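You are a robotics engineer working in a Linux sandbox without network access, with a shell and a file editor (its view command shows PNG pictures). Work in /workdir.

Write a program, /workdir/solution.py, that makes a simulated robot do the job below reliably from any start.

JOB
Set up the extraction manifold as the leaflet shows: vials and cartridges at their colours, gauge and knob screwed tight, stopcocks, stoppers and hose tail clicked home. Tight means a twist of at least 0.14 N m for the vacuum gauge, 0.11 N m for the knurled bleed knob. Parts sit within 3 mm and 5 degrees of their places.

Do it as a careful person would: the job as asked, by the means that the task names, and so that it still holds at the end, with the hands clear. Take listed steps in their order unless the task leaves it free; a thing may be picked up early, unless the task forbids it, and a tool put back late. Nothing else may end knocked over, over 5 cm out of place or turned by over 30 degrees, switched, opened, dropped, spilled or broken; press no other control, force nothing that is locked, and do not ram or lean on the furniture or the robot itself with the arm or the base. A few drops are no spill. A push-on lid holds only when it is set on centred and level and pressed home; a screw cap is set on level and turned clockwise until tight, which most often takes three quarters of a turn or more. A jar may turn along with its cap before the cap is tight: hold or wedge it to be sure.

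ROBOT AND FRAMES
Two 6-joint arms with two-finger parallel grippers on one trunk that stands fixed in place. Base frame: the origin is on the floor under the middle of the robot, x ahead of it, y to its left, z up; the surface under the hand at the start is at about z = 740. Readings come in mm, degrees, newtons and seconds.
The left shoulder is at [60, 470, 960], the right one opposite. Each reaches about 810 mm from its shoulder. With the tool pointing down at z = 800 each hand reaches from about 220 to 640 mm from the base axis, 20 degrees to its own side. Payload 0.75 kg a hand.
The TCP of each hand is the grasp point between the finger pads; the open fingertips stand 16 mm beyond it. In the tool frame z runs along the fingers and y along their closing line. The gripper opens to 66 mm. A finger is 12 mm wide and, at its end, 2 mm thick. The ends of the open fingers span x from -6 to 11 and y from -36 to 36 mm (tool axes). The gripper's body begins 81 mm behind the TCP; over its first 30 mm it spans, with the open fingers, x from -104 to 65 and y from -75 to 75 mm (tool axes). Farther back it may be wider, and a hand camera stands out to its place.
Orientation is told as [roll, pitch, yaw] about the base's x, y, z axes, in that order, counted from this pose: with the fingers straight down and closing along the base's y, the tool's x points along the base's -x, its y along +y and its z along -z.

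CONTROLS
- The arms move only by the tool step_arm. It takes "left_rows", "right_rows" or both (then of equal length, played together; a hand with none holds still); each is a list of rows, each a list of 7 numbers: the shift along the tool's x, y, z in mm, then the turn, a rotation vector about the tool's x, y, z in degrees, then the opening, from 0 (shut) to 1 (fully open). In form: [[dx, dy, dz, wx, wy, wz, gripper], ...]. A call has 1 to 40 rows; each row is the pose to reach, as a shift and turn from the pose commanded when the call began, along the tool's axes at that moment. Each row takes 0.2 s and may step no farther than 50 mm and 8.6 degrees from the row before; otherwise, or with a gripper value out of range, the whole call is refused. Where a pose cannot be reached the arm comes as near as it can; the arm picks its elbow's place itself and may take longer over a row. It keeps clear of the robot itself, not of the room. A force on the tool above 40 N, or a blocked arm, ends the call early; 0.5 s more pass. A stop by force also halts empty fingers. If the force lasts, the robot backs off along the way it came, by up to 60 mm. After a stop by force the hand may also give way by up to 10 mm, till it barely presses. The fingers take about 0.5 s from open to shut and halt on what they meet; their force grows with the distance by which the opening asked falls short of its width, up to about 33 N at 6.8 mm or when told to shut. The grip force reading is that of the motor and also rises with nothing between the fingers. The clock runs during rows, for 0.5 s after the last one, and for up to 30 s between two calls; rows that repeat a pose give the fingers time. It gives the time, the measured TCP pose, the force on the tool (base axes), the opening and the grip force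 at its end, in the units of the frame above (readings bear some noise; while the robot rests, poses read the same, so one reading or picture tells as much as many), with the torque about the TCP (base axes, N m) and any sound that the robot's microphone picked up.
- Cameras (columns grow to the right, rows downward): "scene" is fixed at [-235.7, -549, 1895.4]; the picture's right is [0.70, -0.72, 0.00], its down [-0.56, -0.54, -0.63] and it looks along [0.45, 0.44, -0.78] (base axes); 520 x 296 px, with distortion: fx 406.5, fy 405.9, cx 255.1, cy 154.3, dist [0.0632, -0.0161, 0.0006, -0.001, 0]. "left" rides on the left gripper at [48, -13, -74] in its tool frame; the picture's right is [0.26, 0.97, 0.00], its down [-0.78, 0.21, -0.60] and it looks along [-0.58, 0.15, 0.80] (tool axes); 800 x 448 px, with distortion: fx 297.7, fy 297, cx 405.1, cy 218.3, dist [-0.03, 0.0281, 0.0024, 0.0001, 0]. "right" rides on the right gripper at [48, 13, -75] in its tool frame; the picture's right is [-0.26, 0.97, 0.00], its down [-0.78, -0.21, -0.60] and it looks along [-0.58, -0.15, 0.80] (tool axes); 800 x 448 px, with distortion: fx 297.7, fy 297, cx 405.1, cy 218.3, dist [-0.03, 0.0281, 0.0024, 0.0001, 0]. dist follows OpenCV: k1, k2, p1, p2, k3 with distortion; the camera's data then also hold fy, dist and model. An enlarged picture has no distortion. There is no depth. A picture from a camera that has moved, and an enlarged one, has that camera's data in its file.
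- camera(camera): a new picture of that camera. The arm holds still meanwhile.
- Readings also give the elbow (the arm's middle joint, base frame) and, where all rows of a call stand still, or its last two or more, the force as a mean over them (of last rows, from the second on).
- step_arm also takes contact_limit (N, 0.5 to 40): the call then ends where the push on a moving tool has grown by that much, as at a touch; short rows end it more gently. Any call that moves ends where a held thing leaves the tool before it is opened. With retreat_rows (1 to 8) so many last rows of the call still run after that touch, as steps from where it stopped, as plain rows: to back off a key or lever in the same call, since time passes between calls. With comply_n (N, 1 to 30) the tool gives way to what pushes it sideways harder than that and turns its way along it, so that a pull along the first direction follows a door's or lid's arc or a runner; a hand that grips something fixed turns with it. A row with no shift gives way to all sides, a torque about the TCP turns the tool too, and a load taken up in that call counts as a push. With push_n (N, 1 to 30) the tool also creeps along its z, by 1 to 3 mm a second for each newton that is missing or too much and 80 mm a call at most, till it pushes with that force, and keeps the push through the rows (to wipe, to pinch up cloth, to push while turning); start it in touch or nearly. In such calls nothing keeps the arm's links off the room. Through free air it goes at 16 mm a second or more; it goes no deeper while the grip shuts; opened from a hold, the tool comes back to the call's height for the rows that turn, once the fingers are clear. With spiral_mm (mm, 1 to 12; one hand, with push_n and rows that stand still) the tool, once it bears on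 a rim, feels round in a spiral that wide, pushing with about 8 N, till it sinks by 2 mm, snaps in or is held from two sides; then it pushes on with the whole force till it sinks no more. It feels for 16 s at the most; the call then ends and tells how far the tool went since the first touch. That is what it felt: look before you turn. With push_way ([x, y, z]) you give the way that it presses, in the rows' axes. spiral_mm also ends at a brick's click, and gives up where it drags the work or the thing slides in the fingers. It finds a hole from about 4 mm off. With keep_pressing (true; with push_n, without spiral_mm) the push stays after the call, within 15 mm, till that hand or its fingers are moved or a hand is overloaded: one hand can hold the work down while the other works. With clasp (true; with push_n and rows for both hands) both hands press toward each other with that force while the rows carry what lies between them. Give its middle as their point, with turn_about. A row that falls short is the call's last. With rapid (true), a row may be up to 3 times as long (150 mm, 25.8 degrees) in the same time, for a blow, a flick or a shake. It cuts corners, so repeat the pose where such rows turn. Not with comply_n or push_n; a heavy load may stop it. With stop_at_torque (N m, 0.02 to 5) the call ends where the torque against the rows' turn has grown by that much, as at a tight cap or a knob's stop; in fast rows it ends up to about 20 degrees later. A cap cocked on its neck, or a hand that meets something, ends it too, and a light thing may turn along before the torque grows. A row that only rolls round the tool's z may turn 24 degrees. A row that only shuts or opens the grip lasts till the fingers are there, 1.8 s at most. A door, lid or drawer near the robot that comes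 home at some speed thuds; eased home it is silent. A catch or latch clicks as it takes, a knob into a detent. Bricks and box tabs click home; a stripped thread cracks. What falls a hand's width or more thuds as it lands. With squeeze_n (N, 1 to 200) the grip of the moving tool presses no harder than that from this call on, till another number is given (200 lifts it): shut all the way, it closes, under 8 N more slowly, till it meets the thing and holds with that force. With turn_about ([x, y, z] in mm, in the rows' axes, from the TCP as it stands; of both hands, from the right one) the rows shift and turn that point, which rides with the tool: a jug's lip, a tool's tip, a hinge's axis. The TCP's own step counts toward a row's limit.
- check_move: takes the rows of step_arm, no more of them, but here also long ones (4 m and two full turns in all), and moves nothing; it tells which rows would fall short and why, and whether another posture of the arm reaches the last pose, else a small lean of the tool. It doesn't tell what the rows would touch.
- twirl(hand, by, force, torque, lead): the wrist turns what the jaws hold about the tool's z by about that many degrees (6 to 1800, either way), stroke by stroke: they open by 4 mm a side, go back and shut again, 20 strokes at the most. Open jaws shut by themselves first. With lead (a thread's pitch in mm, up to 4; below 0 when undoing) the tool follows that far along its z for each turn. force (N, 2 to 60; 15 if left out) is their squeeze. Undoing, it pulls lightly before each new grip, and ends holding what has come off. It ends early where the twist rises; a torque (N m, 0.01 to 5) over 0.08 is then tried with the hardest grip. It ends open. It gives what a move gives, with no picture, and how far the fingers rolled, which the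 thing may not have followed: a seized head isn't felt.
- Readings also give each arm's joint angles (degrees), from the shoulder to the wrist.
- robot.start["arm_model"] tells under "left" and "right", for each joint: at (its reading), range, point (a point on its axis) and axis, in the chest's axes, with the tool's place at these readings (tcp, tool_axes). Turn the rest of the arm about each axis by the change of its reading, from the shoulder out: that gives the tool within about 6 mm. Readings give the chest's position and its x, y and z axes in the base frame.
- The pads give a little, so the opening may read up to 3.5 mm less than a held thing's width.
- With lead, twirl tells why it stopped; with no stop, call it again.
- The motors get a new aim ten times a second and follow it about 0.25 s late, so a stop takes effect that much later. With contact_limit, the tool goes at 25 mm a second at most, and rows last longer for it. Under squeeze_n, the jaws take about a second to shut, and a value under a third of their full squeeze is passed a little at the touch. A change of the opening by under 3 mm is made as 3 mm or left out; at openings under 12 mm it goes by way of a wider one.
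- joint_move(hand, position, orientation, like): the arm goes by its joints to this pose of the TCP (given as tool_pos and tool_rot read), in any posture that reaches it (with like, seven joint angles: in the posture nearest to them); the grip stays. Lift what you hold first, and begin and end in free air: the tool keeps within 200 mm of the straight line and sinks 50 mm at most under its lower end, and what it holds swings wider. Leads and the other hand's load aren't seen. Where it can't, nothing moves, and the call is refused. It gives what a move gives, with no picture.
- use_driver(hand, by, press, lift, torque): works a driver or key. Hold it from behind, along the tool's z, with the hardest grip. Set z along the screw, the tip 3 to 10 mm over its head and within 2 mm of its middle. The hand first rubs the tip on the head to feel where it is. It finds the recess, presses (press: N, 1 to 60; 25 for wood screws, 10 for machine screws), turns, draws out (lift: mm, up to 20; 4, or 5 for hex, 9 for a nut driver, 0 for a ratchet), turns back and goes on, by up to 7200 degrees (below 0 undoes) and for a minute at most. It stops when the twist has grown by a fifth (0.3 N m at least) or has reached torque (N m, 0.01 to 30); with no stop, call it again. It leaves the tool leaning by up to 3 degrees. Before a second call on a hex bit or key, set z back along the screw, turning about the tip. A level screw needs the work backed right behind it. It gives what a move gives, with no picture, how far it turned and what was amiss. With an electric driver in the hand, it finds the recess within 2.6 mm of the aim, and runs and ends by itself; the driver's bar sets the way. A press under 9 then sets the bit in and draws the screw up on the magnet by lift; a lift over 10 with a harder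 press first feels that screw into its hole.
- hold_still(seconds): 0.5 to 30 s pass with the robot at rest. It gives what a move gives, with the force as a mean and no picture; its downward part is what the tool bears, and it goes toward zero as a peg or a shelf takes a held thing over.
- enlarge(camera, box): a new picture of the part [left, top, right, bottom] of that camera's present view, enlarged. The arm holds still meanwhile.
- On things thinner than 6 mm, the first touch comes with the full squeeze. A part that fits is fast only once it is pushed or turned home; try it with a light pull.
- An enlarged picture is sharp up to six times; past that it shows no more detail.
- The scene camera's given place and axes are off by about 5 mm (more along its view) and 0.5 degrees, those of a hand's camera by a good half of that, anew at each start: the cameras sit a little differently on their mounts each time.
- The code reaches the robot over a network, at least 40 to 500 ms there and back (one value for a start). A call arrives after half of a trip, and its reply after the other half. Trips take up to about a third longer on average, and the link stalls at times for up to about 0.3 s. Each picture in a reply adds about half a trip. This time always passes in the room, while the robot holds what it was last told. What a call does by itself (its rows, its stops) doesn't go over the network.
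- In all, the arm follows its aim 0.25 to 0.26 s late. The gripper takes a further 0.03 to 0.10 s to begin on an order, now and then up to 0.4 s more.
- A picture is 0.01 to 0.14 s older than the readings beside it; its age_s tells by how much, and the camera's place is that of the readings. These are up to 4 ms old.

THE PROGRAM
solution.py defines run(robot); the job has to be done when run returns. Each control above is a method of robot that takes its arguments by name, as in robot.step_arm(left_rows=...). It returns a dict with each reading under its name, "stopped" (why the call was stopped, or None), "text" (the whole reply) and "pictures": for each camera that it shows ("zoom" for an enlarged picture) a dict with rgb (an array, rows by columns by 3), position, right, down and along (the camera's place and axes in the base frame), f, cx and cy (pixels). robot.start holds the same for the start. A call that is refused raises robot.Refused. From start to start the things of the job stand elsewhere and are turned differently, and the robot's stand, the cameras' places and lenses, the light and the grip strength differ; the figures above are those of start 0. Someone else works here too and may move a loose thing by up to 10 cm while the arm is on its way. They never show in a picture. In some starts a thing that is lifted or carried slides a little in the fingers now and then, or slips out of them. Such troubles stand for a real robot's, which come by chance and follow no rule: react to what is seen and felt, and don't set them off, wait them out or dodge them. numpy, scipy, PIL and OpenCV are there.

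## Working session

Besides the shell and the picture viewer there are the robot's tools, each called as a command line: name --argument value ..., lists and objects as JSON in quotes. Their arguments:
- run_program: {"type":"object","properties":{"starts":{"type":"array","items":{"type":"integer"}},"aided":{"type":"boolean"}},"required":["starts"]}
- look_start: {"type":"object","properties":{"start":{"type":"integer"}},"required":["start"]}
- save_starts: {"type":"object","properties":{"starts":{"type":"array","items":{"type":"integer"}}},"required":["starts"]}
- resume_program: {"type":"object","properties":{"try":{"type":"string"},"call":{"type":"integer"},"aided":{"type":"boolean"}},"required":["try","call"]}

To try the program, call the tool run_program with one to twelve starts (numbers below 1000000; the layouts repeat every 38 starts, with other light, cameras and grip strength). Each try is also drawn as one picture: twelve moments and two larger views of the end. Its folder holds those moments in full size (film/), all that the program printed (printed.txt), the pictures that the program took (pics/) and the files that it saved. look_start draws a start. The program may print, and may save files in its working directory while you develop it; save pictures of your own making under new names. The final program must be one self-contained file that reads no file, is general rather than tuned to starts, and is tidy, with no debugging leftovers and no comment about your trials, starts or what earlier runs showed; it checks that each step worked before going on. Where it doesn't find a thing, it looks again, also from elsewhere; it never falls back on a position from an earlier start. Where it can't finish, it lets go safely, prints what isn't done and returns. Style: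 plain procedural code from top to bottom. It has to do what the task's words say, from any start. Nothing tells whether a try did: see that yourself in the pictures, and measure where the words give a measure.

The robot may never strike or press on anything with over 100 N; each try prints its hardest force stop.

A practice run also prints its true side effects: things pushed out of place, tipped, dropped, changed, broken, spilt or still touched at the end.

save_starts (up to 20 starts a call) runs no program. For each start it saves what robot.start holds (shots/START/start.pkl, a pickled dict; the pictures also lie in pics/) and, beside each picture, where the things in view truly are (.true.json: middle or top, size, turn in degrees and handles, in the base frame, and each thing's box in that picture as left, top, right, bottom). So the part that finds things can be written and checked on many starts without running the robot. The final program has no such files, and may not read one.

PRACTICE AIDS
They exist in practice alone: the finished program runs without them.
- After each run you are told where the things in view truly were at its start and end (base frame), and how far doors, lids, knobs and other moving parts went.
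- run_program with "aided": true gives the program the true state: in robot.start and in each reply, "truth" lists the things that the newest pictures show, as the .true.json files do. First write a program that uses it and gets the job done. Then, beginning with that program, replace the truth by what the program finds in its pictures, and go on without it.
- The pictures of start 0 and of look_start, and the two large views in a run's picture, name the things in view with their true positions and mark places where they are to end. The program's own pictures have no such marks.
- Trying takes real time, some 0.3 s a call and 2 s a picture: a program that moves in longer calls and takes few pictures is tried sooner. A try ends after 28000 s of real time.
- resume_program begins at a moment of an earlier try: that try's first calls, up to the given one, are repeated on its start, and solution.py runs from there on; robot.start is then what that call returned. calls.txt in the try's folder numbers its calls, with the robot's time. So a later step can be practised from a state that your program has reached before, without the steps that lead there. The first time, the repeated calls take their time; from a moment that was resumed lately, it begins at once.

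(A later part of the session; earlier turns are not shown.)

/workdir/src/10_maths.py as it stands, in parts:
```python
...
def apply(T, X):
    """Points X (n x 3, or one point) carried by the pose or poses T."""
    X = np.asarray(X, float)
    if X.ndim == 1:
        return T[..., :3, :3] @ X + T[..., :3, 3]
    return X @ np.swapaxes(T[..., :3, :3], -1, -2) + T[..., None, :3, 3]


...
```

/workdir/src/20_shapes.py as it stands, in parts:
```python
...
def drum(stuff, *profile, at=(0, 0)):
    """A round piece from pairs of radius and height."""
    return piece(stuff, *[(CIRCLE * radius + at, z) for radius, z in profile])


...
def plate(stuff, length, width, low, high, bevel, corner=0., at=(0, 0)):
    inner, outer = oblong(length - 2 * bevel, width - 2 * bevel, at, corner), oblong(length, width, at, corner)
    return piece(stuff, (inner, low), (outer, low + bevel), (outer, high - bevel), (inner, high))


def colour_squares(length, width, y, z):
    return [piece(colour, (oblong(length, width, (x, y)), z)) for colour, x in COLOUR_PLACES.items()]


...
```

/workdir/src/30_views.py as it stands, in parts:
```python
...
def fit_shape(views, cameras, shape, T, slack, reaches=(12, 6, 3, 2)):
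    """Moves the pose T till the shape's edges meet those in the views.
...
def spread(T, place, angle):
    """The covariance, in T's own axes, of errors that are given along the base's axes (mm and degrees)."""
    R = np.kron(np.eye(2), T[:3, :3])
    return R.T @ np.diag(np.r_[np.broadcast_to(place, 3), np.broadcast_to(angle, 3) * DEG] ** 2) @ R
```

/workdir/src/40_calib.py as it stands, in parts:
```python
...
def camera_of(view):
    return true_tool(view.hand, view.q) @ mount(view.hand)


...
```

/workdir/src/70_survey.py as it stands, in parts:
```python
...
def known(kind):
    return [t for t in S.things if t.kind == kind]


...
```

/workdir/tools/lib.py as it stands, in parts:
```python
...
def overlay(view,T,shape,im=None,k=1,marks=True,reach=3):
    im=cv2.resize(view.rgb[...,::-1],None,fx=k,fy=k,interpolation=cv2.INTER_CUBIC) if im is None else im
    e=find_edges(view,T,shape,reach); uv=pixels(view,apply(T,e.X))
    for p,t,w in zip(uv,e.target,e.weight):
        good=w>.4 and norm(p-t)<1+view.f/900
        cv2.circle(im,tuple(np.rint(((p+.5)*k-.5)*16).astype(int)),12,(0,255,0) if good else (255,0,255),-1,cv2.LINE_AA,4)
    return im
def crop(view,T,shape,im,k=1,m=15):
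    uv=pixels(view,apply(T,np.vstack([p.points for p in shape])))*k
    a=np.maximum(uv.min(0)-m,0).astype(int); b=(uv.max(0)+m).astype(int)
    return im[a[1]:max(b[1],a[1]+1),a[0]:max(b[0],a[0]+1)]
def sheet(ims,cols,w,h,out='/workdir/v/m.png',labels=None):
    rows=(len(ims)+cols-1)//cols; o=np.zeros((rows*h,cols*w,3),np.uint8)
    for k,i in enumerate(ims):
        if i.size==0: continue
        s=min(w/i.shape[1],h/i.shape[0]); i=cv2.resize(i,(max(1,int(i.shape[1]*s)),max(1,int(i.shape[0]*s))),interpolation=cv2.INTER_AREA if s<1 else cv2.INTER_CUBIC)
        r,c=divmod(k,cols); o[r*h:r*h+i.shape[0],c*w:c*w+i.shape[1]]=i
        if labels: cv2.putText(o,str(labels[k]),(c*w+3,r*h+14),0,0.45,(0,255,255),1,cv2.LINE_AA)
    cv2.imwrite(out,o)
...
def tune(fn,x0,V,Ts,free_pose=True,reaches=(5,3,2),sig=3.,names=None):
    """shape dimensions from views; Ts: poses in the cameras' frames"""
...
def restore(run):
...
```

run_program --starts '[0,7,30]' --aided true

```text
start 0: the program ran to its end; ended at 395 s after 152 calls; force stops 0; side effects: none; picture: runs/014_start0/film.png
truly, at the start (base frame, mm): glass manifold chamber middle [436.0, 187.0, 797.0], turned 65.0 degrees; vial carrier middle [283.0, 522.0, 788.0], turned -91.0 degrees; manifold cover middle [618.0, 541.0, 772.0], turned -147.0 degrees; red collection vial middle [382.0, 501.0, 786.0], turned 145.0 degrees; red extraction cartridge middle [442.0, -133.0, 790.0], turned -95.0 degrees; yellow collection vial middle [409.0, 657.0, 786.0], turned 171.0 degrees; yellow extraction cartridge middle [667.0, -170.0, 782.0], turned 42.0 degrees; green collection vial middle [391.0, 412.0, 786.0], turned -88.0 degrees; green extraction cartridge middle [544.0, -97.0, 782.0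], turned -31.0 degrees; blue collection vial middle [448.0, 540.0, 786.0], turned -27.0 degrees; blue extraction cartridge middle [535.0, -164.0, 782.0], turned -137.0 degrees; stopcock middle [382.0, -84.0, 769.0], turned -95.0 degrees; stopcock middle [378.0, -127.0, 769.0], turned -95.0 degrees; stopcock middle [375.0, -171.0, 769.0], turned -95.0 degrees; stopcock middle [556.0, -351.0, 745.0], turned -31.0 degrees; port stopper middle [326.0, -79.0, 763.0], turned -95.0 degrees
truly, at the end (base frame, mm): glass manifold chamber middle [436.0, 187.0, 797.0], turned 65.0 degrees; vial carrier middle [283.0, 522.0, 788.0], turned -91.0 degrees; manifold cover middle [618.0, 541.0, 772.0], turned -147.0 degrees; red collection vial middle [382.0, 501.0, 786.0], turned 145.0 degrees; red extraction cartridge middle [442.0, -133.0, 790.0], turned -95.0 degrees; yellow collection vial middle [409.0, 657.0, 786.0], turned 171.0 degrees; yellow extraction cartridge middle [667.0, -170.0, 782.0], turned 42.0 degrees; green collection vial middle [391.0, 412.0, 786.0], turned -88.0 degrees; green extraction cartridge middle [544.0, -97.0, 782.0], turned -31.0 degrees; blue collection vial middle [448.0, 540.0, 786.0], turned -27.0 degrees; blue extraction cartridge middle [535.0, -164.0, 782.0], turned -137.0 degrees; stopcock middle [382.0, -84.0, 769.0], turned -95.0 degrees; stopcock middle [378.0, -127.0, 769.0], turned -95.0 degrees; stopcock middle [375.0, -171.0, 769.0], turned -95.0 degrees; stopcock middle [556.0, -351.0, 745.0], turned -31.0 degrees; port stopper middle [326.0, -79.0, 763.0], turned -95.0 degrees
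misfit [ 4 17 11  3  2  3  5  4 33  5  3  4  4  2  1  2  4  2  1  1  3  4  3  2  3  1  1]
cpu 20 calls 152

start 7: the program ran to its end; ended at 458 s after 168 calls; force stops 0; side effects: none; picture: runs/014_start7/film.png
truly, at the start (base frame, mm): glass manifold chamber middle [466.0, 190.0, 797.0], turned 81.0 degrees; vial carrier middle [277.0, 497.0, 788.0], turned -94.0 degrees; manifold cover middle [598.0, 540.0, 772.0], turned -175.0 degrees; red collection vial middle [331.0, 306.0, 786.0], turned 161.0 degrees; red extraction cartridge middle [596.0, -146.0, 782.0], turned -31.0 degrees; yellow collection vial middle [383.0, 694.0, 786.0], turned -167.0 degrees; yellow extraction cartridge middle [505.0, -221.0, 790.0], turned -90.0 degrees; green collection vial middle [480.0, 438.0, 786.0], turned 24.0 degrees; green extraction cartridge middle [536.0, 2.0, 752.0], turned -6.0 degrees; blue collection vial middle [391.0, 642.0, 786.0], turned -112.0 degrees; blue extraction cartridge middle [573.0, -215.0, 782.0], turned 83.0 degrees; stopcock middle [419.0, -48.0, 745.0], turned 92.0 degrees; stopcock middle [441.0, -133.0, 769.0], turned -90.0 degrees; stopcock middle [441.0, -177.0, 769.0], turned -90.0 degrees; stopcock middle [559.0, -289.0, 745.0], turned 14.0 degrees; port stopper middle [387.0, -27.0, 746.0], turned 10.0 degrees
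truly, at the end (base frame, mm): glass manifold chamber middle [466.0, 190.0, 797.0], turned 81.0 degrees; vial carrier middle [277.0, 497.0, 788.0], turned -94.0 degrees; manifold cover middle [598.0, 540.0, 772.0], turned -175.0 degrees; red collection vial middle [331.0, 306.0, 786.0], turned 161.0 degrees; red extraction cartridge middle [596.0, -146.0, 782.0], turned -31.0 degrees; yellow collection vial middle [383.0, 694.0, 786.0], turned -167.0 degrees; yellow extraction cartridge middle [505.0, -221.0, 790.0], turned -90.0 degrees; green collection vial middle [480.0, 438.0, 786.0], turned 24.0 degrees; green extraction cartridge middle [536.0, 2.0, 752.0], turned -6.0 degrees; blue collection vial middle [391.0, 642.0, 786.0], turned -112.0 degrees; blue extraction cartridge middle [573.0, -215.0, 782.0], turned 83.0 degrees; stopcock middle [559.0, -289.0, 745.0], turned 14.0 degrees; vacuum gauge middle [332.0, -243.0, 776.0], turned -178.0 degrees; knurled bleed knob middle [316.0, -138.0, 770.0], turned 163.0 degrees
misfit [2 1 9 2 2 3 7 7 2 3 2 3 3 1 1 6 4 3 8 3 3 4 1 1 2 3 1 3]
cpu 20 calls 168

start 30: the program ran to its end; ended at 468 s after 173 calls; force stops 0; side effects: none; picture: runs/014_start30/film.png
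truly, at the start (base frame, mm): glass manifold chamber middle [542.0, 192.0, 797.0], turned -82.0 degrees; vial carrier middle [338.0, 483.0, 788.0], turned -88.0 degrees; manifold cover middle [598.0, 540.0, 772.0], turned -101.0 degrees; red collection vial middle [455.0, 484.0, 786.0], turned -14.0 degrees; red extraction cartridge middle [555.0, -133.0, 790.0], turned -90.0 degrees; yellow collection vial middle [425.0, 603.0, 786.0], turned -9.0 degrees; yellow extraction cartridge middle [562.0, -299.0, 782.0], turned 50.0 degrees; green collection vial middle [394.0, 301.0, 786.0], turned 9.0 degrees; green extraction cartridge middle [582.0, -23.0, 752.0], turned -5.0 degrees; blue collection vial middle [485.0, 562.0, 786.0], turned 34.0 degrees; blue extraction cartridge middle [615.0, -184.0, 782.0], turned -85.0 degrees; stopcock middle [491.0, -41.0, 745.0], turned 163.0 degrees; stopcock middle [491.0, -133.0, 769.0], turned -90.0 degrees; stopcock middle [491.0, -177.0, 769.0], turned -90.0 degrees; stopcock middle [491.0, -221.0, 769.0], turned -90.0 degrees; port stopper middle [407.0, -8.0, 746.0], turned 177.0 degrees
truly, at the end (base frame, mm): glass manifold chamber middle [542.0, 192.0, 797.0], turned -82.0 degrees; vial carrier middle [338.0, 483.0, 788.0], turned -88.0 degrees; manifold cover middle [598.0, 540.0, 772.0], turned -101.0 degrees; red collection vial middle [455.0, 484.0, 786.0], turned -14.0 degrees; red extraction cartridge middle [555.0, -133.0, 790.0], turned -90.0 degrees; yellow collection vial middle [425.0, 603.0, 786.0], turned -9.0 degrees; yellow extraction cartridge middle [562.0, -299.0, 782.0], turned 50.0 degrees; green collection vial middle [394.0, 301.0, 786.0], turned 9.0 degrees; green extraction cartridge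 middle [582.0, -23.0, 752.0], turned -5.0 degrees; blue collection vial middle [485.0, 562.0, 786.0], turned 34.0 degrees; blue extraction cartridge middle [615.0, -184.0, 782.0], turned -85.0 degrees; stopcock middle [491.0, -41.0, 745.0], turned 163.0 degrees; stopcock middle [491.0, -133.0, 769.0], turned -90.0 degrees; stopcock middle [491.0, -177.0, 769.0], turned -90.0 degrees; stopcock middle [491.0, -221.0, 769.0], turned -90.0 degrees; port stopper middle [407.0, -8.0, 746.0], turned 177.0 degrees
misfit [11 18 15  1  4  1  1  4  2  2  3  2  2  4 11 11  2  1  7  1  3  2  1  1  2  5  1  1]
cpu 19 calls 173
```

```bash
cd /workdir; cat > /tmp/a.py <<'E'
import sys; sys.path.insert(0,'/workdir/tools')
from lib import *
ims=[];lab=[]
for r in ('014_start0','014_start7','014_start30'):
    D,V=restore(r)
    for v in V:
        if v.tag: 
            t=v.tag; print(r,v.n,t['name'],t.get('tilt'),t.get('size'),round(v.f),end=' | ')
    print()
E
python /tmp/a.py | cut -c1-3000
```

```text
014_start0 35 red extraction cartridge 0 [27.0, 27.0, 85.0] 732 | 014_start0 36 red extraction cartridge 0 [27.0, 27.0, 85.0] 732 | 014_start0 37 red extraction cartridge 0 [27.0, 27.0, 85.0] 732 | 014_start0 38 stopcock 0 [12.0, 20.0, 38.0] 1449 | 014_start0 39 stopcock 0 [12.0, 20.0, 38.0] 1466 | 014_start0 40 stopcock 0 [12.0, 20.0, 38.0] 1466 | 014_start0 41 port stopper 0 [13.0, 13.0, 26.0] 1450 | 014_start0 42 port stopper 0 [13.0, 13.0, 26.0] 1450 | 014_start0 43 port stopper 0 [13.0, 13.0, 26.0] 1450 | 014_start0 44 red collection vial 0 [28.0, 28.0, 92.0] 732 | 014_start0 45 red collection vial 0 [28.0, 28.0, 92.0] 728 | 014_start0 46 vial carrier 0 [220.0, 90.0, 96.0] 470 | 014_start0 47 vial carrier 0 [220.0, 90.0, 96.0] 470 | 014_start0 48 vial carrier 0 [220.0, 90.0, 96.0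] 470 | 014_start0 49 vial carrier 0 [220.0, 90.0, 96.0] 470 | 014_start0 50 manifold cover 0 [240.0, 110.0, 64.0] 470 | 014_start0 51 manifold cover 0 [240.0, 110.0, 64.0] 470 | 014_start0 52 manifold cover 0 [240.0, 110.0, 64.0] 470 | 014_start0 53 manifold cover 0 [240.0, 110.0, 64.0] 470 | 014_start0 54 glass manifold chamber 0 [348.0, 110.0, 115.0] 442 | 014_start0 55 glass manifold chamber 0 [348.0, 110.0, 115.0] 442 | 014_start0 56 glass manifold chamber 0 [348.0, 110.0, 115.0] 442 | 014_start0 57 glass manifold chamber 0 [348.0, 110.0, 115.0] 442 | 014_start0 58 block None None 878 | 014_start0 59 block None None 878 | 014_start0 60 block None None 878 | 014_start0 61 block None None 878 | 
014_start7 33 red extraction cartridge 0 [27.0, 27.0, 85.0] 732 | 014_start7 34 red extraction cartridge 0 [27.0, 27.0, 85.0] 728 | 014_start7 35 red extraction cartridge 0 [27.0, 27.0, 85.0] 732 | 014_start7 36 yellow extraction cartridge 0 [27.0, 27.0, 85.0] 732 | 014_start7 37 yellow extraction cartridge 0 [27.0, 27.0, 85.0] 732 | 014_start7 38 yellow extraction cartridge 0 [27.0, 27.0, 85.0] 732 | 014_start7 39 stopcock 90 [12.0, 20.0, 38.0] 1466 | 014_start7 40 stopcock 90 [12.0, 20.0, 38.0] 1467 | 014_start7 41 stopcock 90 [12.0, 20.0, 38.0] 1450 | 014_start7 42 stopcock 0 [12.0, 20.0, 38.0] 1450 | 014_start7 43 stopcock 0 [12.0, 20.0, 38.0] 1449 | 014_start7 44 stopcock 0 [12.0, 20.0, 38.0] 1466 | 014_start7 45 port stopper 90 [13.0, 13.0, 26.0] 1450 | 014_start7 46 port stopper 90 [13.0, 13.0, 26.0] 1450 | 014_start7 47 port stopper 90 [13.0, 13.0, 26.0] 1450 | 014_start7 48 port stopper 0 [13.0, 13.0, 26.0] 1450 | 014_start7 49 port stopper 0 [13.0, 13.0, 26.0] 1466 | 014_start7 50 port stopper 0 [13.0, 13.0, 26.0] 1450 | 014_start7 51 red collection vial 0 [28.0, 28.0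, 92.0] 728 | 014_start7 52 red collection vial 0 [28.0, 28.0, 92.0] 732 | 014_start7 53 vial carrier 0 [220.0, 90.0, 96.0] 470 | 014_start7 54 vial carrier 0 [220.0, 90.0, 96.0] 470 | 014_start7 55 vial carrier 0 [220.0, 90.0, 96.0] 470 | 014_start7 56 vial carrier 0 [220.0, 90.0, 96.0] 470 | 014_start7 57 manifold cover 0 [240.0, 110.0, 64.0] 470 | 014_start7 58 manifold cover 0 [240.0, 110.0, 64.0] 470 | 014_start7 59 manifold cover 0 [240.0, 110.0, 64.0] 470 | 014_start7 60 manifold cover 0 [240.0, 110.0, 64.0] 470 | 014_start7 61 glass manifold chamber 0 [348.0, 110.0, 115.0] 442 | 014_start7 62 glass manifold chamber 0 [348.0, 110.0, 115.0] 442 | 014_start7 63 glass manifold chamber 0 [348.0, 110.0, 115.0] 442 | 014_start7 64 glass manifold chamber 0 [348.0, 110.0, 115.0] 442 | 014_start7 65 block None None 878 | 014_start7 66 block None None 878 | 014_start7 67 block None None 878 | 014_start7 68 block None None 878 | 
014_start30 33 red extraction cartridge 0 [27.0, 27.0, 85.0] 731 | 014_start30 34 red extraction cartridge 0 [27.0, 27.0, 85.0] 731 | 014_start30 35 red extraction cartridge 0 [27.0, 27.0, 85.0] 728 | 014_start30 36 yellow extraction cartridge 0 [27.0, 27.0, 85.0] 732 | 014_start30 37 yellow extraction cartridge 0 [27.0, 27.0, 85.0] 732 | 014_start30 38 yellow extraction cartridge 0 [27.0, 27.0, 85.0] 732 | 014_start30 39 stopcock 0 [12.0, 20.0, 38.0] 1466 | 014_start30 40 stopcock 0 [12.0, 20.0, 38.0] 1450 | 014_start30 41 stopcock 0 [12.0, 20.0, 38.0] 1450 | 014_start30 42 port stopper 90 [13.0, 13.0, 26.0] 1450 | 014_start30 43 port stopper 90 [13.0, 13.0, 26.0] 1466 | 014_start30 44 port stopper 90 [13.0, 13.0, 26.0] 1450 | 014_start30 45 port stopper 0 [13.0, 13.0, 26.0] 1466 | 014_start30 46 port stopper 0 [13.0, 13.0, 26.0] 1466 | 014_start30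 47 port stopper 0 [13.0, 13.0, 26.0] 1450 | 014_start30 48 red collection vial 0 [28.0, 28.0, 92.0] 732 | 014_start30 49 red collection vial 0 [28.0, 28.0, 92.0] 728 | 014_start30 50 vial carrier 0 [220.0, 90.0, 96.0] 470 | 014_start30 51 vial carrier 0 [220.0, 90.0, 96.0] 470 | 014_start30 52 vial carrier 0 [220.0, 90.0, 96.0] 470 | 014_start30 53 vial carrier 0 [220.0, 90.0, 96.0] 470 | 014_start30 54 manifold cover 0 [240.0, 110.0, 64.0] 470 | 014_start30 55 manifold cover 0 [240.0, 110.0, 64.0] 470 | 014_start30 56 manifold cover 0 [240.0, 110.0, 64.0] 470 | 014_start30 57 manifold cover 0 [240.0, 110.0, 64.0] 470 | 014_start30 58 glass manifold chamber 0 [348.0, 110.0, 115.0] 442 | 014_start30 59 glass manifold chamber 0 [348.0, 110.0, 115.0] 442 | 014_start30 60 glass manifold chamber 0 [348.0, 110.0, 115.0] 442 | 014_start30 61 glass manifold chamber 0 [348.0, 110.0, 115.0] 442 | 014_start30 62 block None None 872 | 014_start30 63 block None None 872 | 014_start30 64 block None None 872 | 014_start30 65 block None None 872 | 
```

```bash
cd /workdir; cat > /tmp/a.py <<'E'
import sys; sys.path.insert(0,'/workdir/tools')
from lib import *
D,V=restore('014_start7')
ims=[v.rgb[:,176:624,::-1] for v in V[39:51]]
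sheet(ims,4,400,400,labels=list(range(39,51)))
E
rm -f v/m.png; python /tmp/a.py
```

```text
(no output)
```

View /workdir/v/m.png

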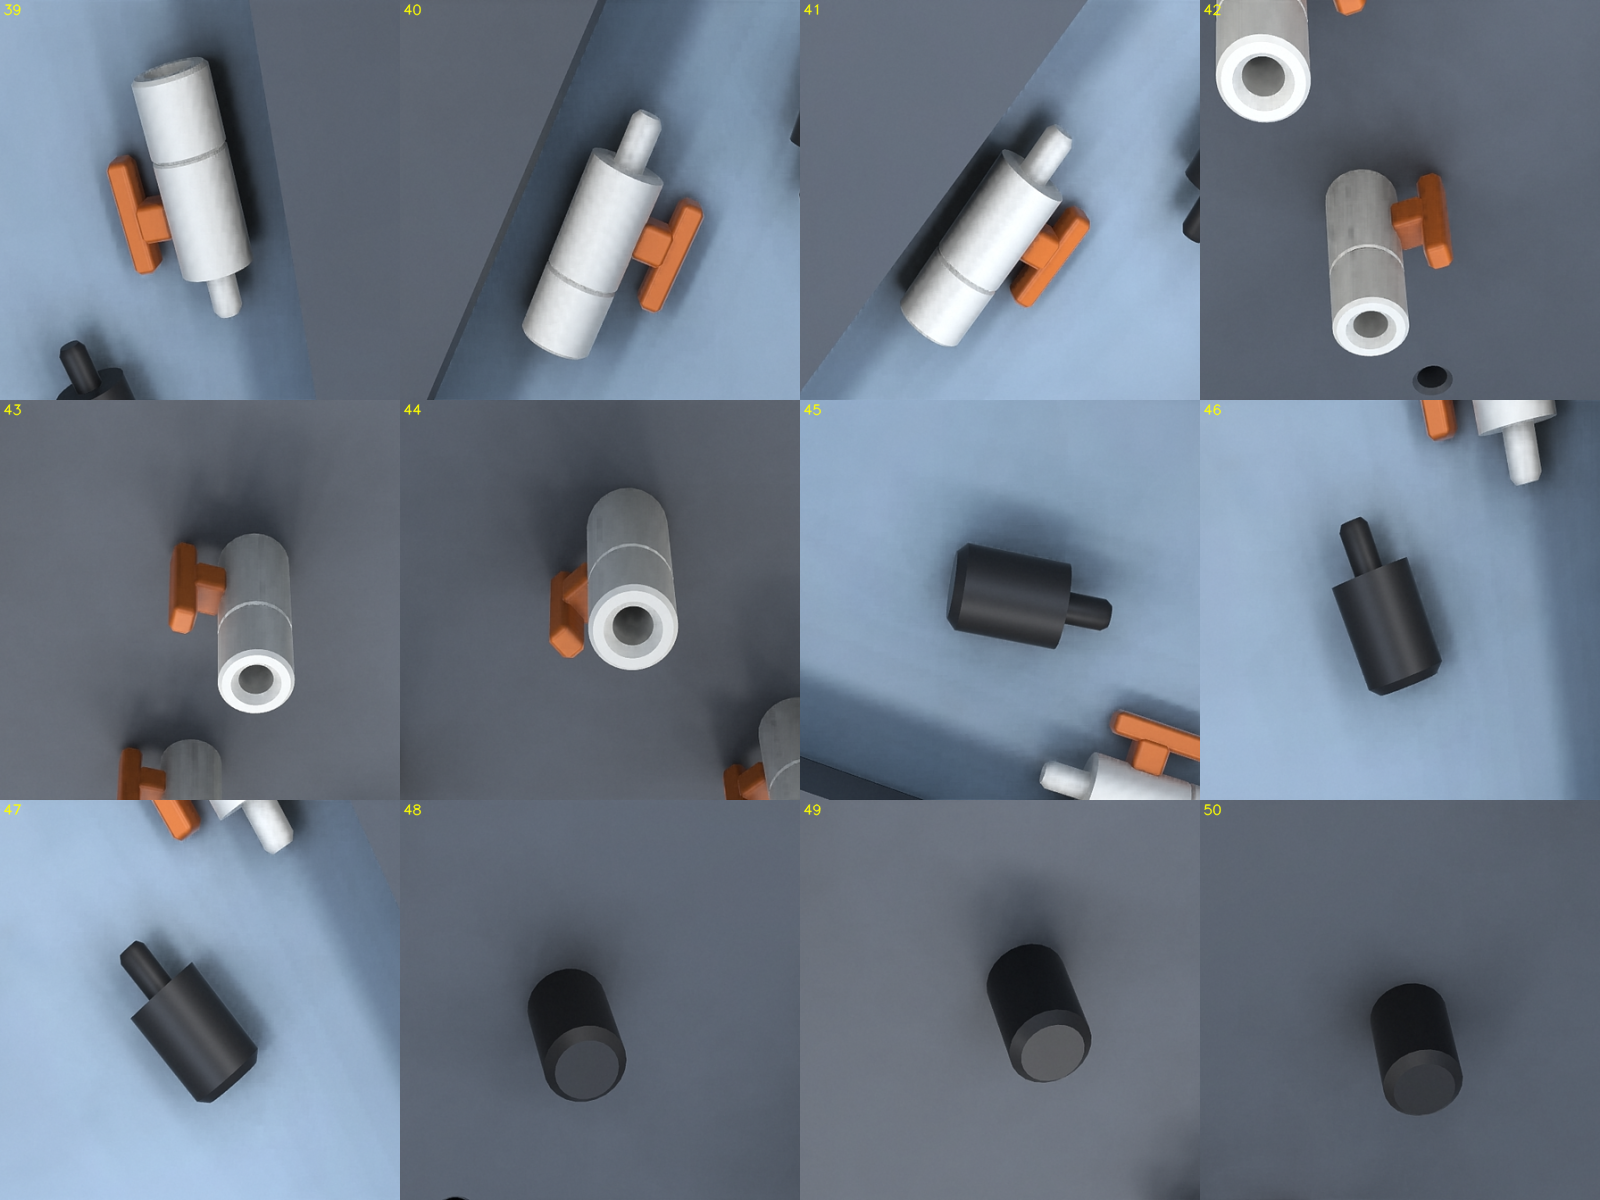

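```bash
cd /workdir; cat > /tmp/a.py <<'E'
import sys; sys.path.insert(0,'/workdir/tools')
from lib import *
D,V=restore('014_start7')
ims=[v.rgb[:,176:624,::-1] for v in V[33:39]+V[51:53]]
sheet(ims,4,400,400,labels=list(range(33,39))+[51,52])
ims=[v.rgb[:,:,::-1] for v in V[53:61]]
sheet(ims,2,800,448,labels=list(range(53,61)),out='/workdir/v/m2.png')
E
rm -f v/m.png v/m2.png; python /tmp/a.py
```

```text
(no output)
```

View /workdir/v/m.png

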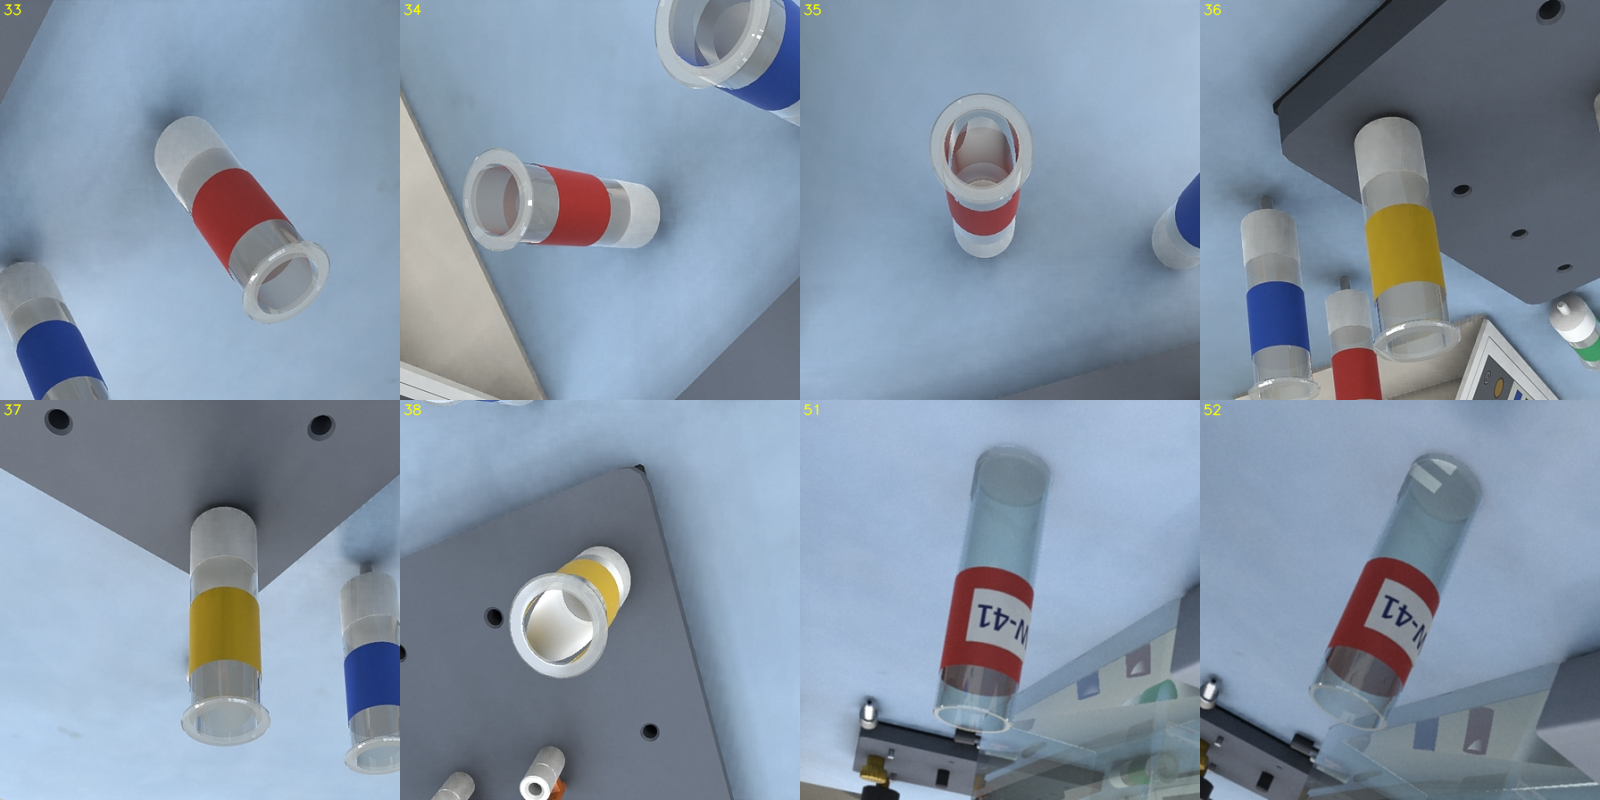

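View /workdir/v/m2.png

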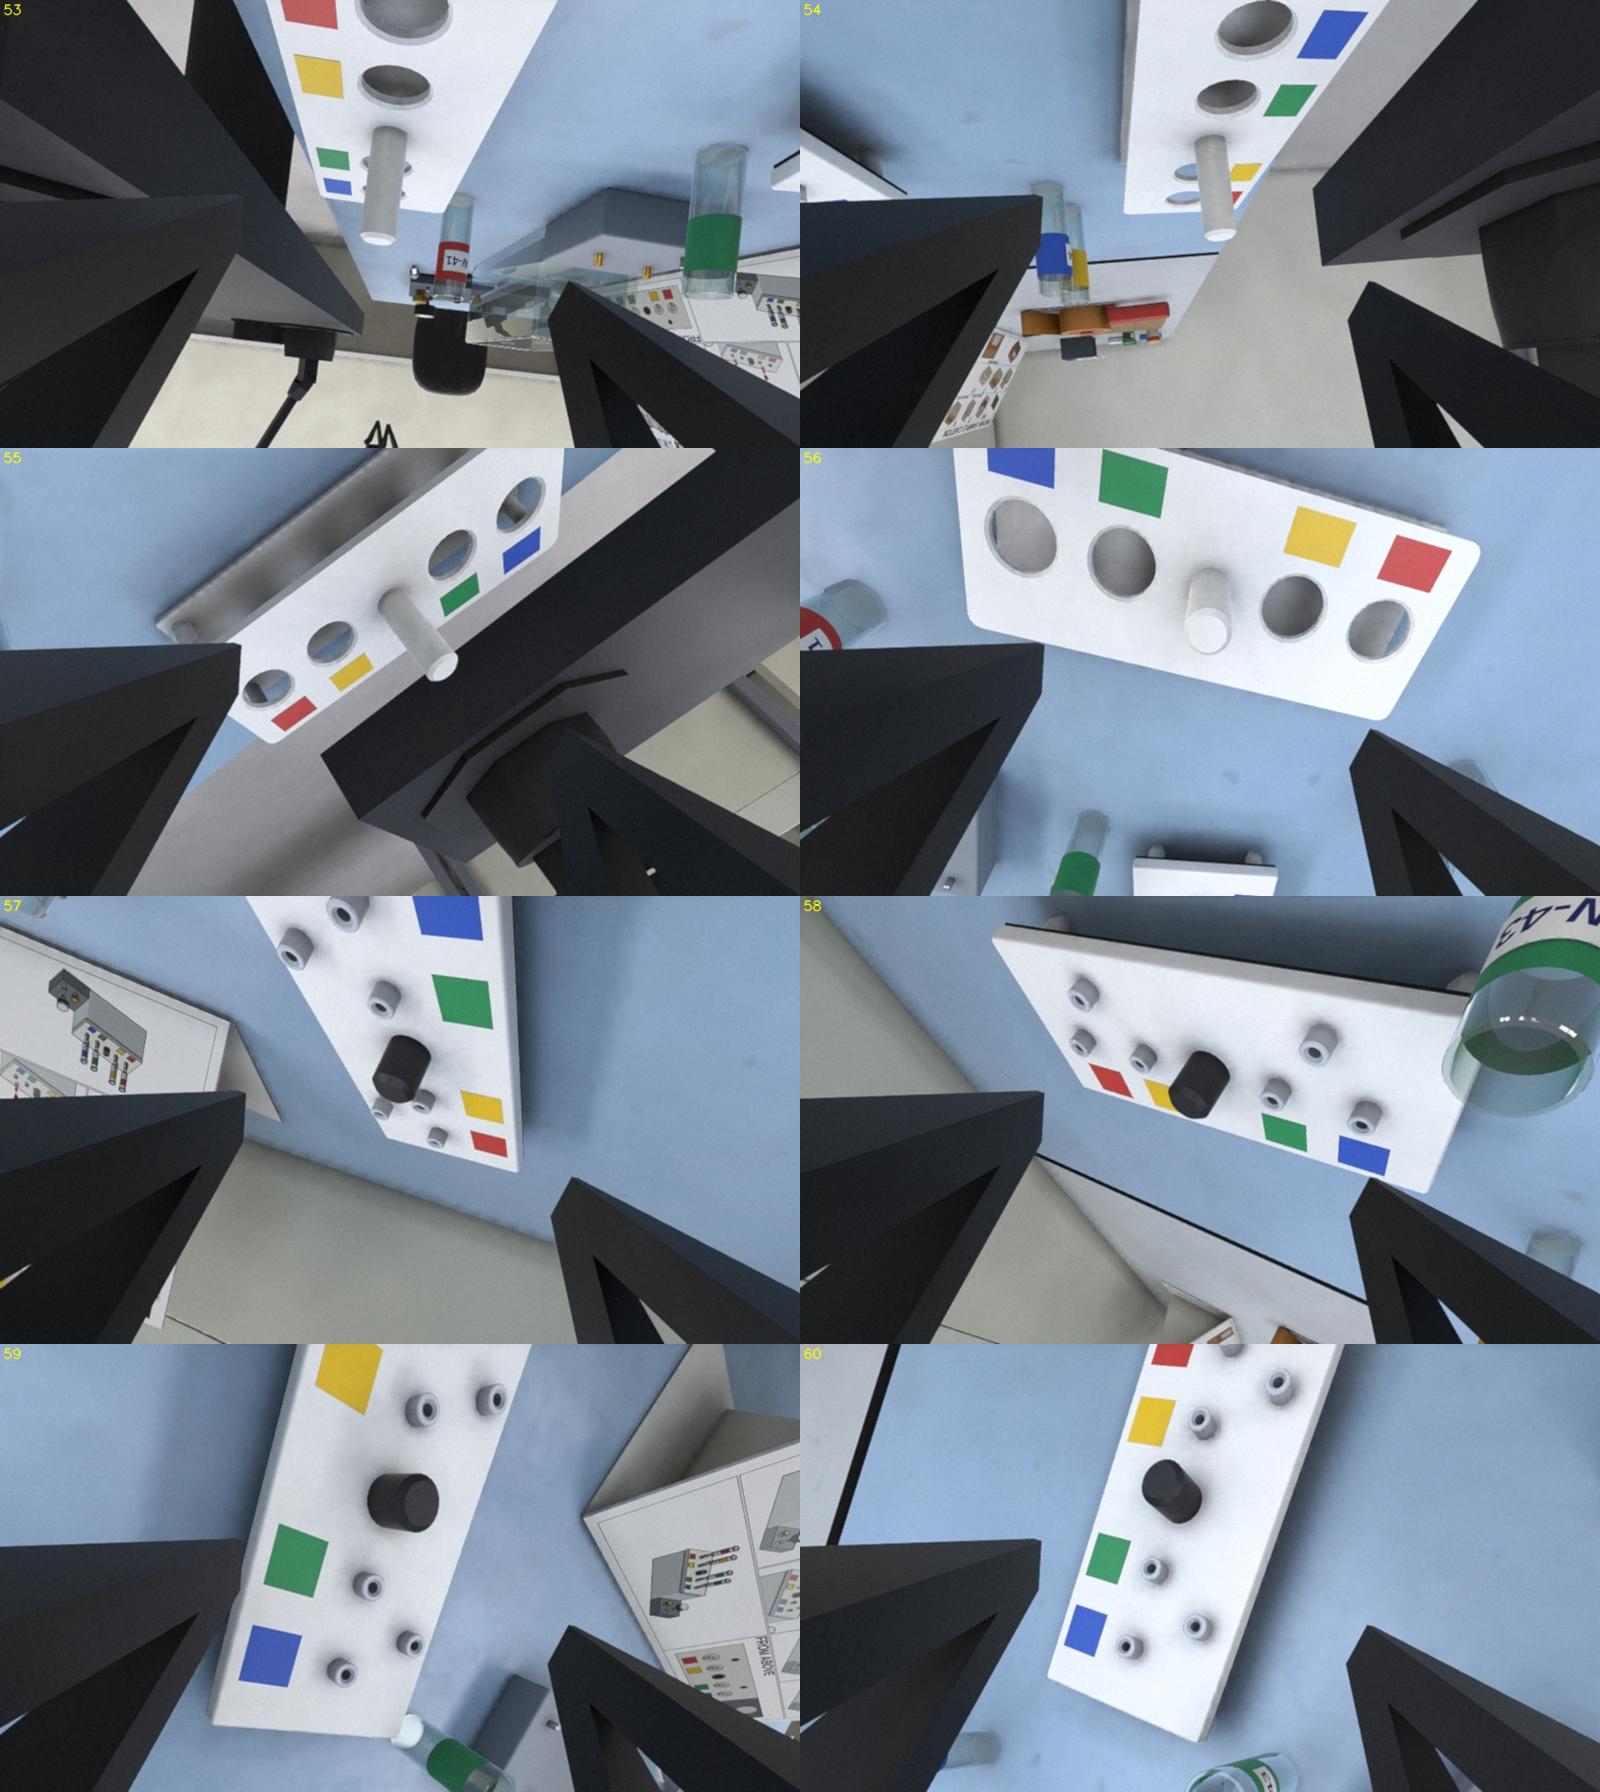

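```bash
cd /workdir; cat > /tmp/a.py <<'E'
import sys; sys.path.insert(0,'/workdir/tools')
from lib import *
D,V=restore('014_start7')
ims=[v.rgb[:,:,::-1] for v in [V[k] for k in (61,62,63,65,66,68)]]
sheet(ims,2,800,448,labels=(61,62,63,65,66,68))
E
rm -f v/m.png v/m2.png; python /tmp/a.py
```

```text
(no output)
```

View /workdir/v/m.png

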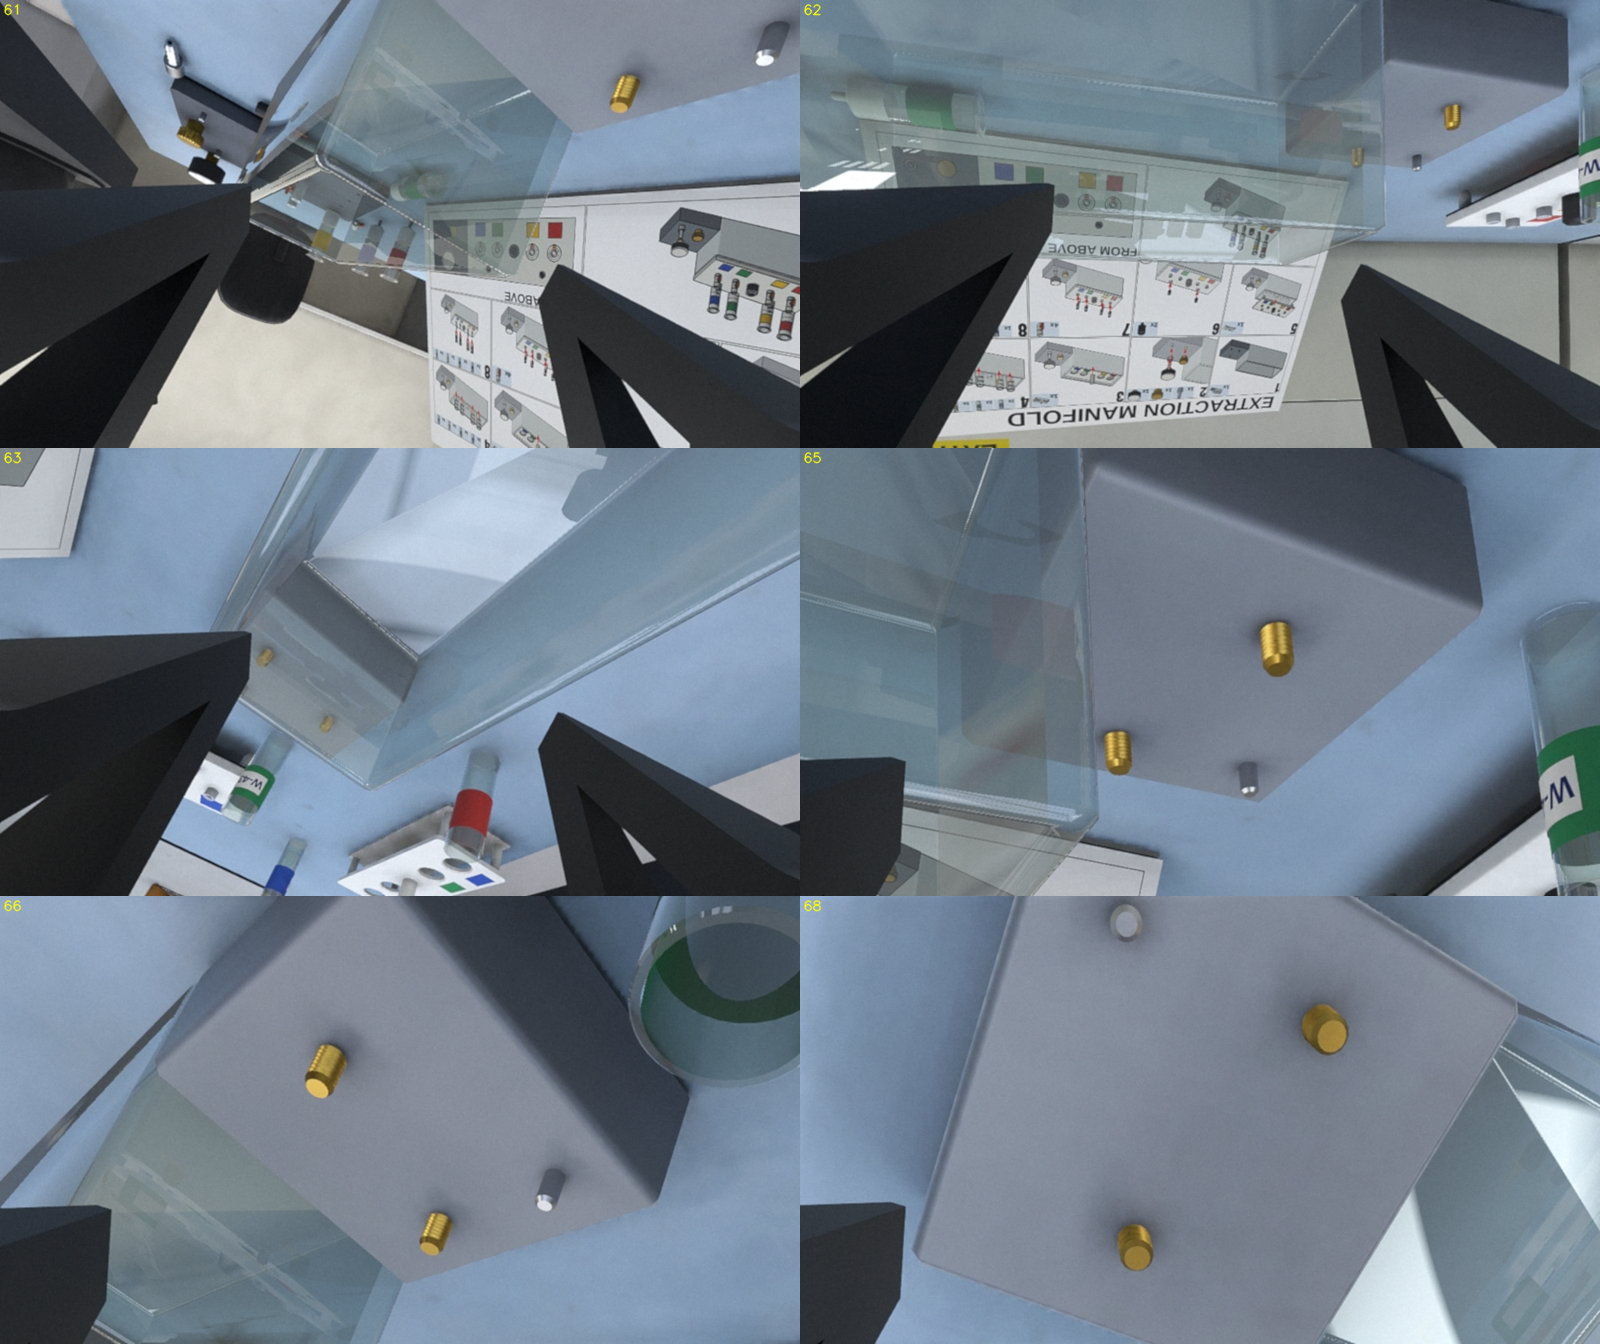

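```bash
cd /workdir; cat > tools/t_plates.py <<'E'
import sys; sys.path.insert(0,'/workdir/tools')
from lib import *
RUNS=('014_start0','014_start7','014_start30')
def gather(kind,shape,runs=RUNS,minf=400,mincount=120):
    out=[]
    for r in runs:
        D,V=restore(r); p=known(kind)[0]
        for v in V:
            if v.f<minf: continue
            T=inv(camera_of(v))@p.T
            if apply(T,p.shape[0].middle)[2]>380 or apply(T,p.shape[0].middle)[2]<50: continue
            f=fit_shape([v],[np.eye(4)],shape,T,spread(T,10,3),(14,8,4,2))
            if f.share>.55 and f.counts[0]>mincount:
                v.hand0=v.hand; v.run=r; v.like=S.likeness[v.hand]; v.gain=S.gain[v.hand]; out.append((v,f.T))
    for k,(v,T) in enumerate(out):
        v.hand=(v.run,v.hand0); S.likeness[v.hand]=v.like; S.gain[v.hand]=v.gain
    return [o[0] for o in out],[o[1] for o in out]
def cover(x):
    top,th,bev,sl,sw,sy,kr,kb,ph,pr,px1,px2,sx,spy,br=x
    ports=[(-px2,0),(-px1,0),(px1,0),(px2,0),(-sx,spy),(sx,spy)]
    return [plate("white",240,110,top-th,top,bev),*colour_squares(sl,sw,sy,top+.1),
      drum("black",(kr,top+.2),(kr,64-kb),(kr-kb,64)),*[drum("hole",(pr,top+ph),at=a) for a in ports]]
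def carrier(x):
    top,th,sl,sw,sy,hr,hd,cor,px1,px2=x
    return [plate("white",220,90,top-th,top,.3,cor),*colour_squares(sl,sw,sy,top+.01),*[drum("hole",(hr,top+.01),at=(a,0)) for a in (-px2,-px1,px1,px2)]]
def chamber(x):
    top,bev,x0,gx,gy,gr,gh,kx,ky,kr,kh,hx,hy,hr,hh,ch=x
    return [plate("block",228-x0,110,0,top,bev,at=((228+x0)/2,0)),
      drum("brass",(gr,top),(gr,top+gh-ch),(gr-ch,top+gh),at=(gx,gy)),drum("brass",(kr,top),(kr,top+kh-ch),(kr-ch,top+kh),at=(kx,ky)),drum("steel",(hr,top),(hr,top+hh-ch),(hr-ch,top+hh),at=(hx,hy))]
def tray(x):
    top,bev,cor,hr,x1,x2,y1,y2,y3=x
    H=[(a,b) for b in (y1,y2) for a in (-x2,-x1,x1,x2)]+[(-x2,y3),(-x1,y3)]
    return [plate("tray",180,240,0,top,bev,cor),*[drum("black",(hr,top+.01),at=a) for a in H]]
if __name__=='__main__':
    for kind,fn,x0 in (('cover',cover,[36,10,1.5,26,24,-36,11.9,2,9,2.8,40,84,62,36,6]),('chamber',chamber,[34,2.5,120,180.3,28.6,3.8,11,161.5,-32.7,4,9.5,208.3,-32.7,2.8,8,1]),
       ('carrier',carrier,[42,2,26,18,-31,14.7,0,6,40,84]),('tray',tray,[18,.8,8,2.9,22,66,90,30,-30])):
        if sys.argv[1:] and kind not in sys.argv: continue
        V,Ts=gather(kind,fn(x0)); print(kind,len(V))
        x,Ts=tune(fn,x0,V,Ts,reaches=(5,3,2,2))
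        pick=np.argsort([-v.f/T[2,3] for v,T in zip(V,Ts)])[[0,1,2,3,4,5]]
        sheet([crop(V[k],Ts[k],fn(x),overlay(V[k],Ts[k],fn(x),k=2),2) for k in pick],3,530,400,out=f'/workdir/v/t_{kind}.png')
E
time python tools/t_plates.py
```

```text
cover 26
tuned [ 38.1   12.13   1.94  26.15  24.16 -36.08  11.91   2.87   8.66   2.64  40.06  84.15  62.11  36.08   6.  ] +- [0.12 0.04 0.03 0.02 0.02 0.01 0.01 0.13 0.02 0.01 0.02 0.02 0.02 0.03 1.5 ] res 0.11 9124
chamber 20
tuned [ 35.76   2.36 120.28 180.13  28.66   3.89  11.51 161.78 -32.42   3.87  11.53 208.47 -32.46   2.88  10.22   2.  ] +- [0.15 0.05 0.03 0.03 0.03 0.02 0.18 0.04 0.03 0.02 0.19 0.04 0.04 0.03 0.21 0.2 ] res 0.22 3374
carrier 26
tuned [ 42.71   0.39  26.    18.   -31.    14.7    0.     6.14  40.    84.  ] +- [0.51 0.18 1.5  1.5  1.5  1.5  1.5  0.08 1.5  1.5 ] res 0.03 3982
tray 49
tuned [ 14.64  -0.02   8.02   2.9   22.    66.    90.    30.   -30.  ] +- [0.26 0.06 0.05 1.5  1.5  1.5  1.5  1.5  1.5 ] res 0.04 7868
real	0m32.262s
user	0m31.675s
sys	0m0.572s
```

```bash
cd /workdir; python - <<'E'
import cv2,numpy as np
cv2.imwrite('v/m.png',np.vstack([cv2.imread('v/t_cover.png')[:400],cv2.imread('v/t_chamber.png')]))
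E
```

```text
(no output)
```

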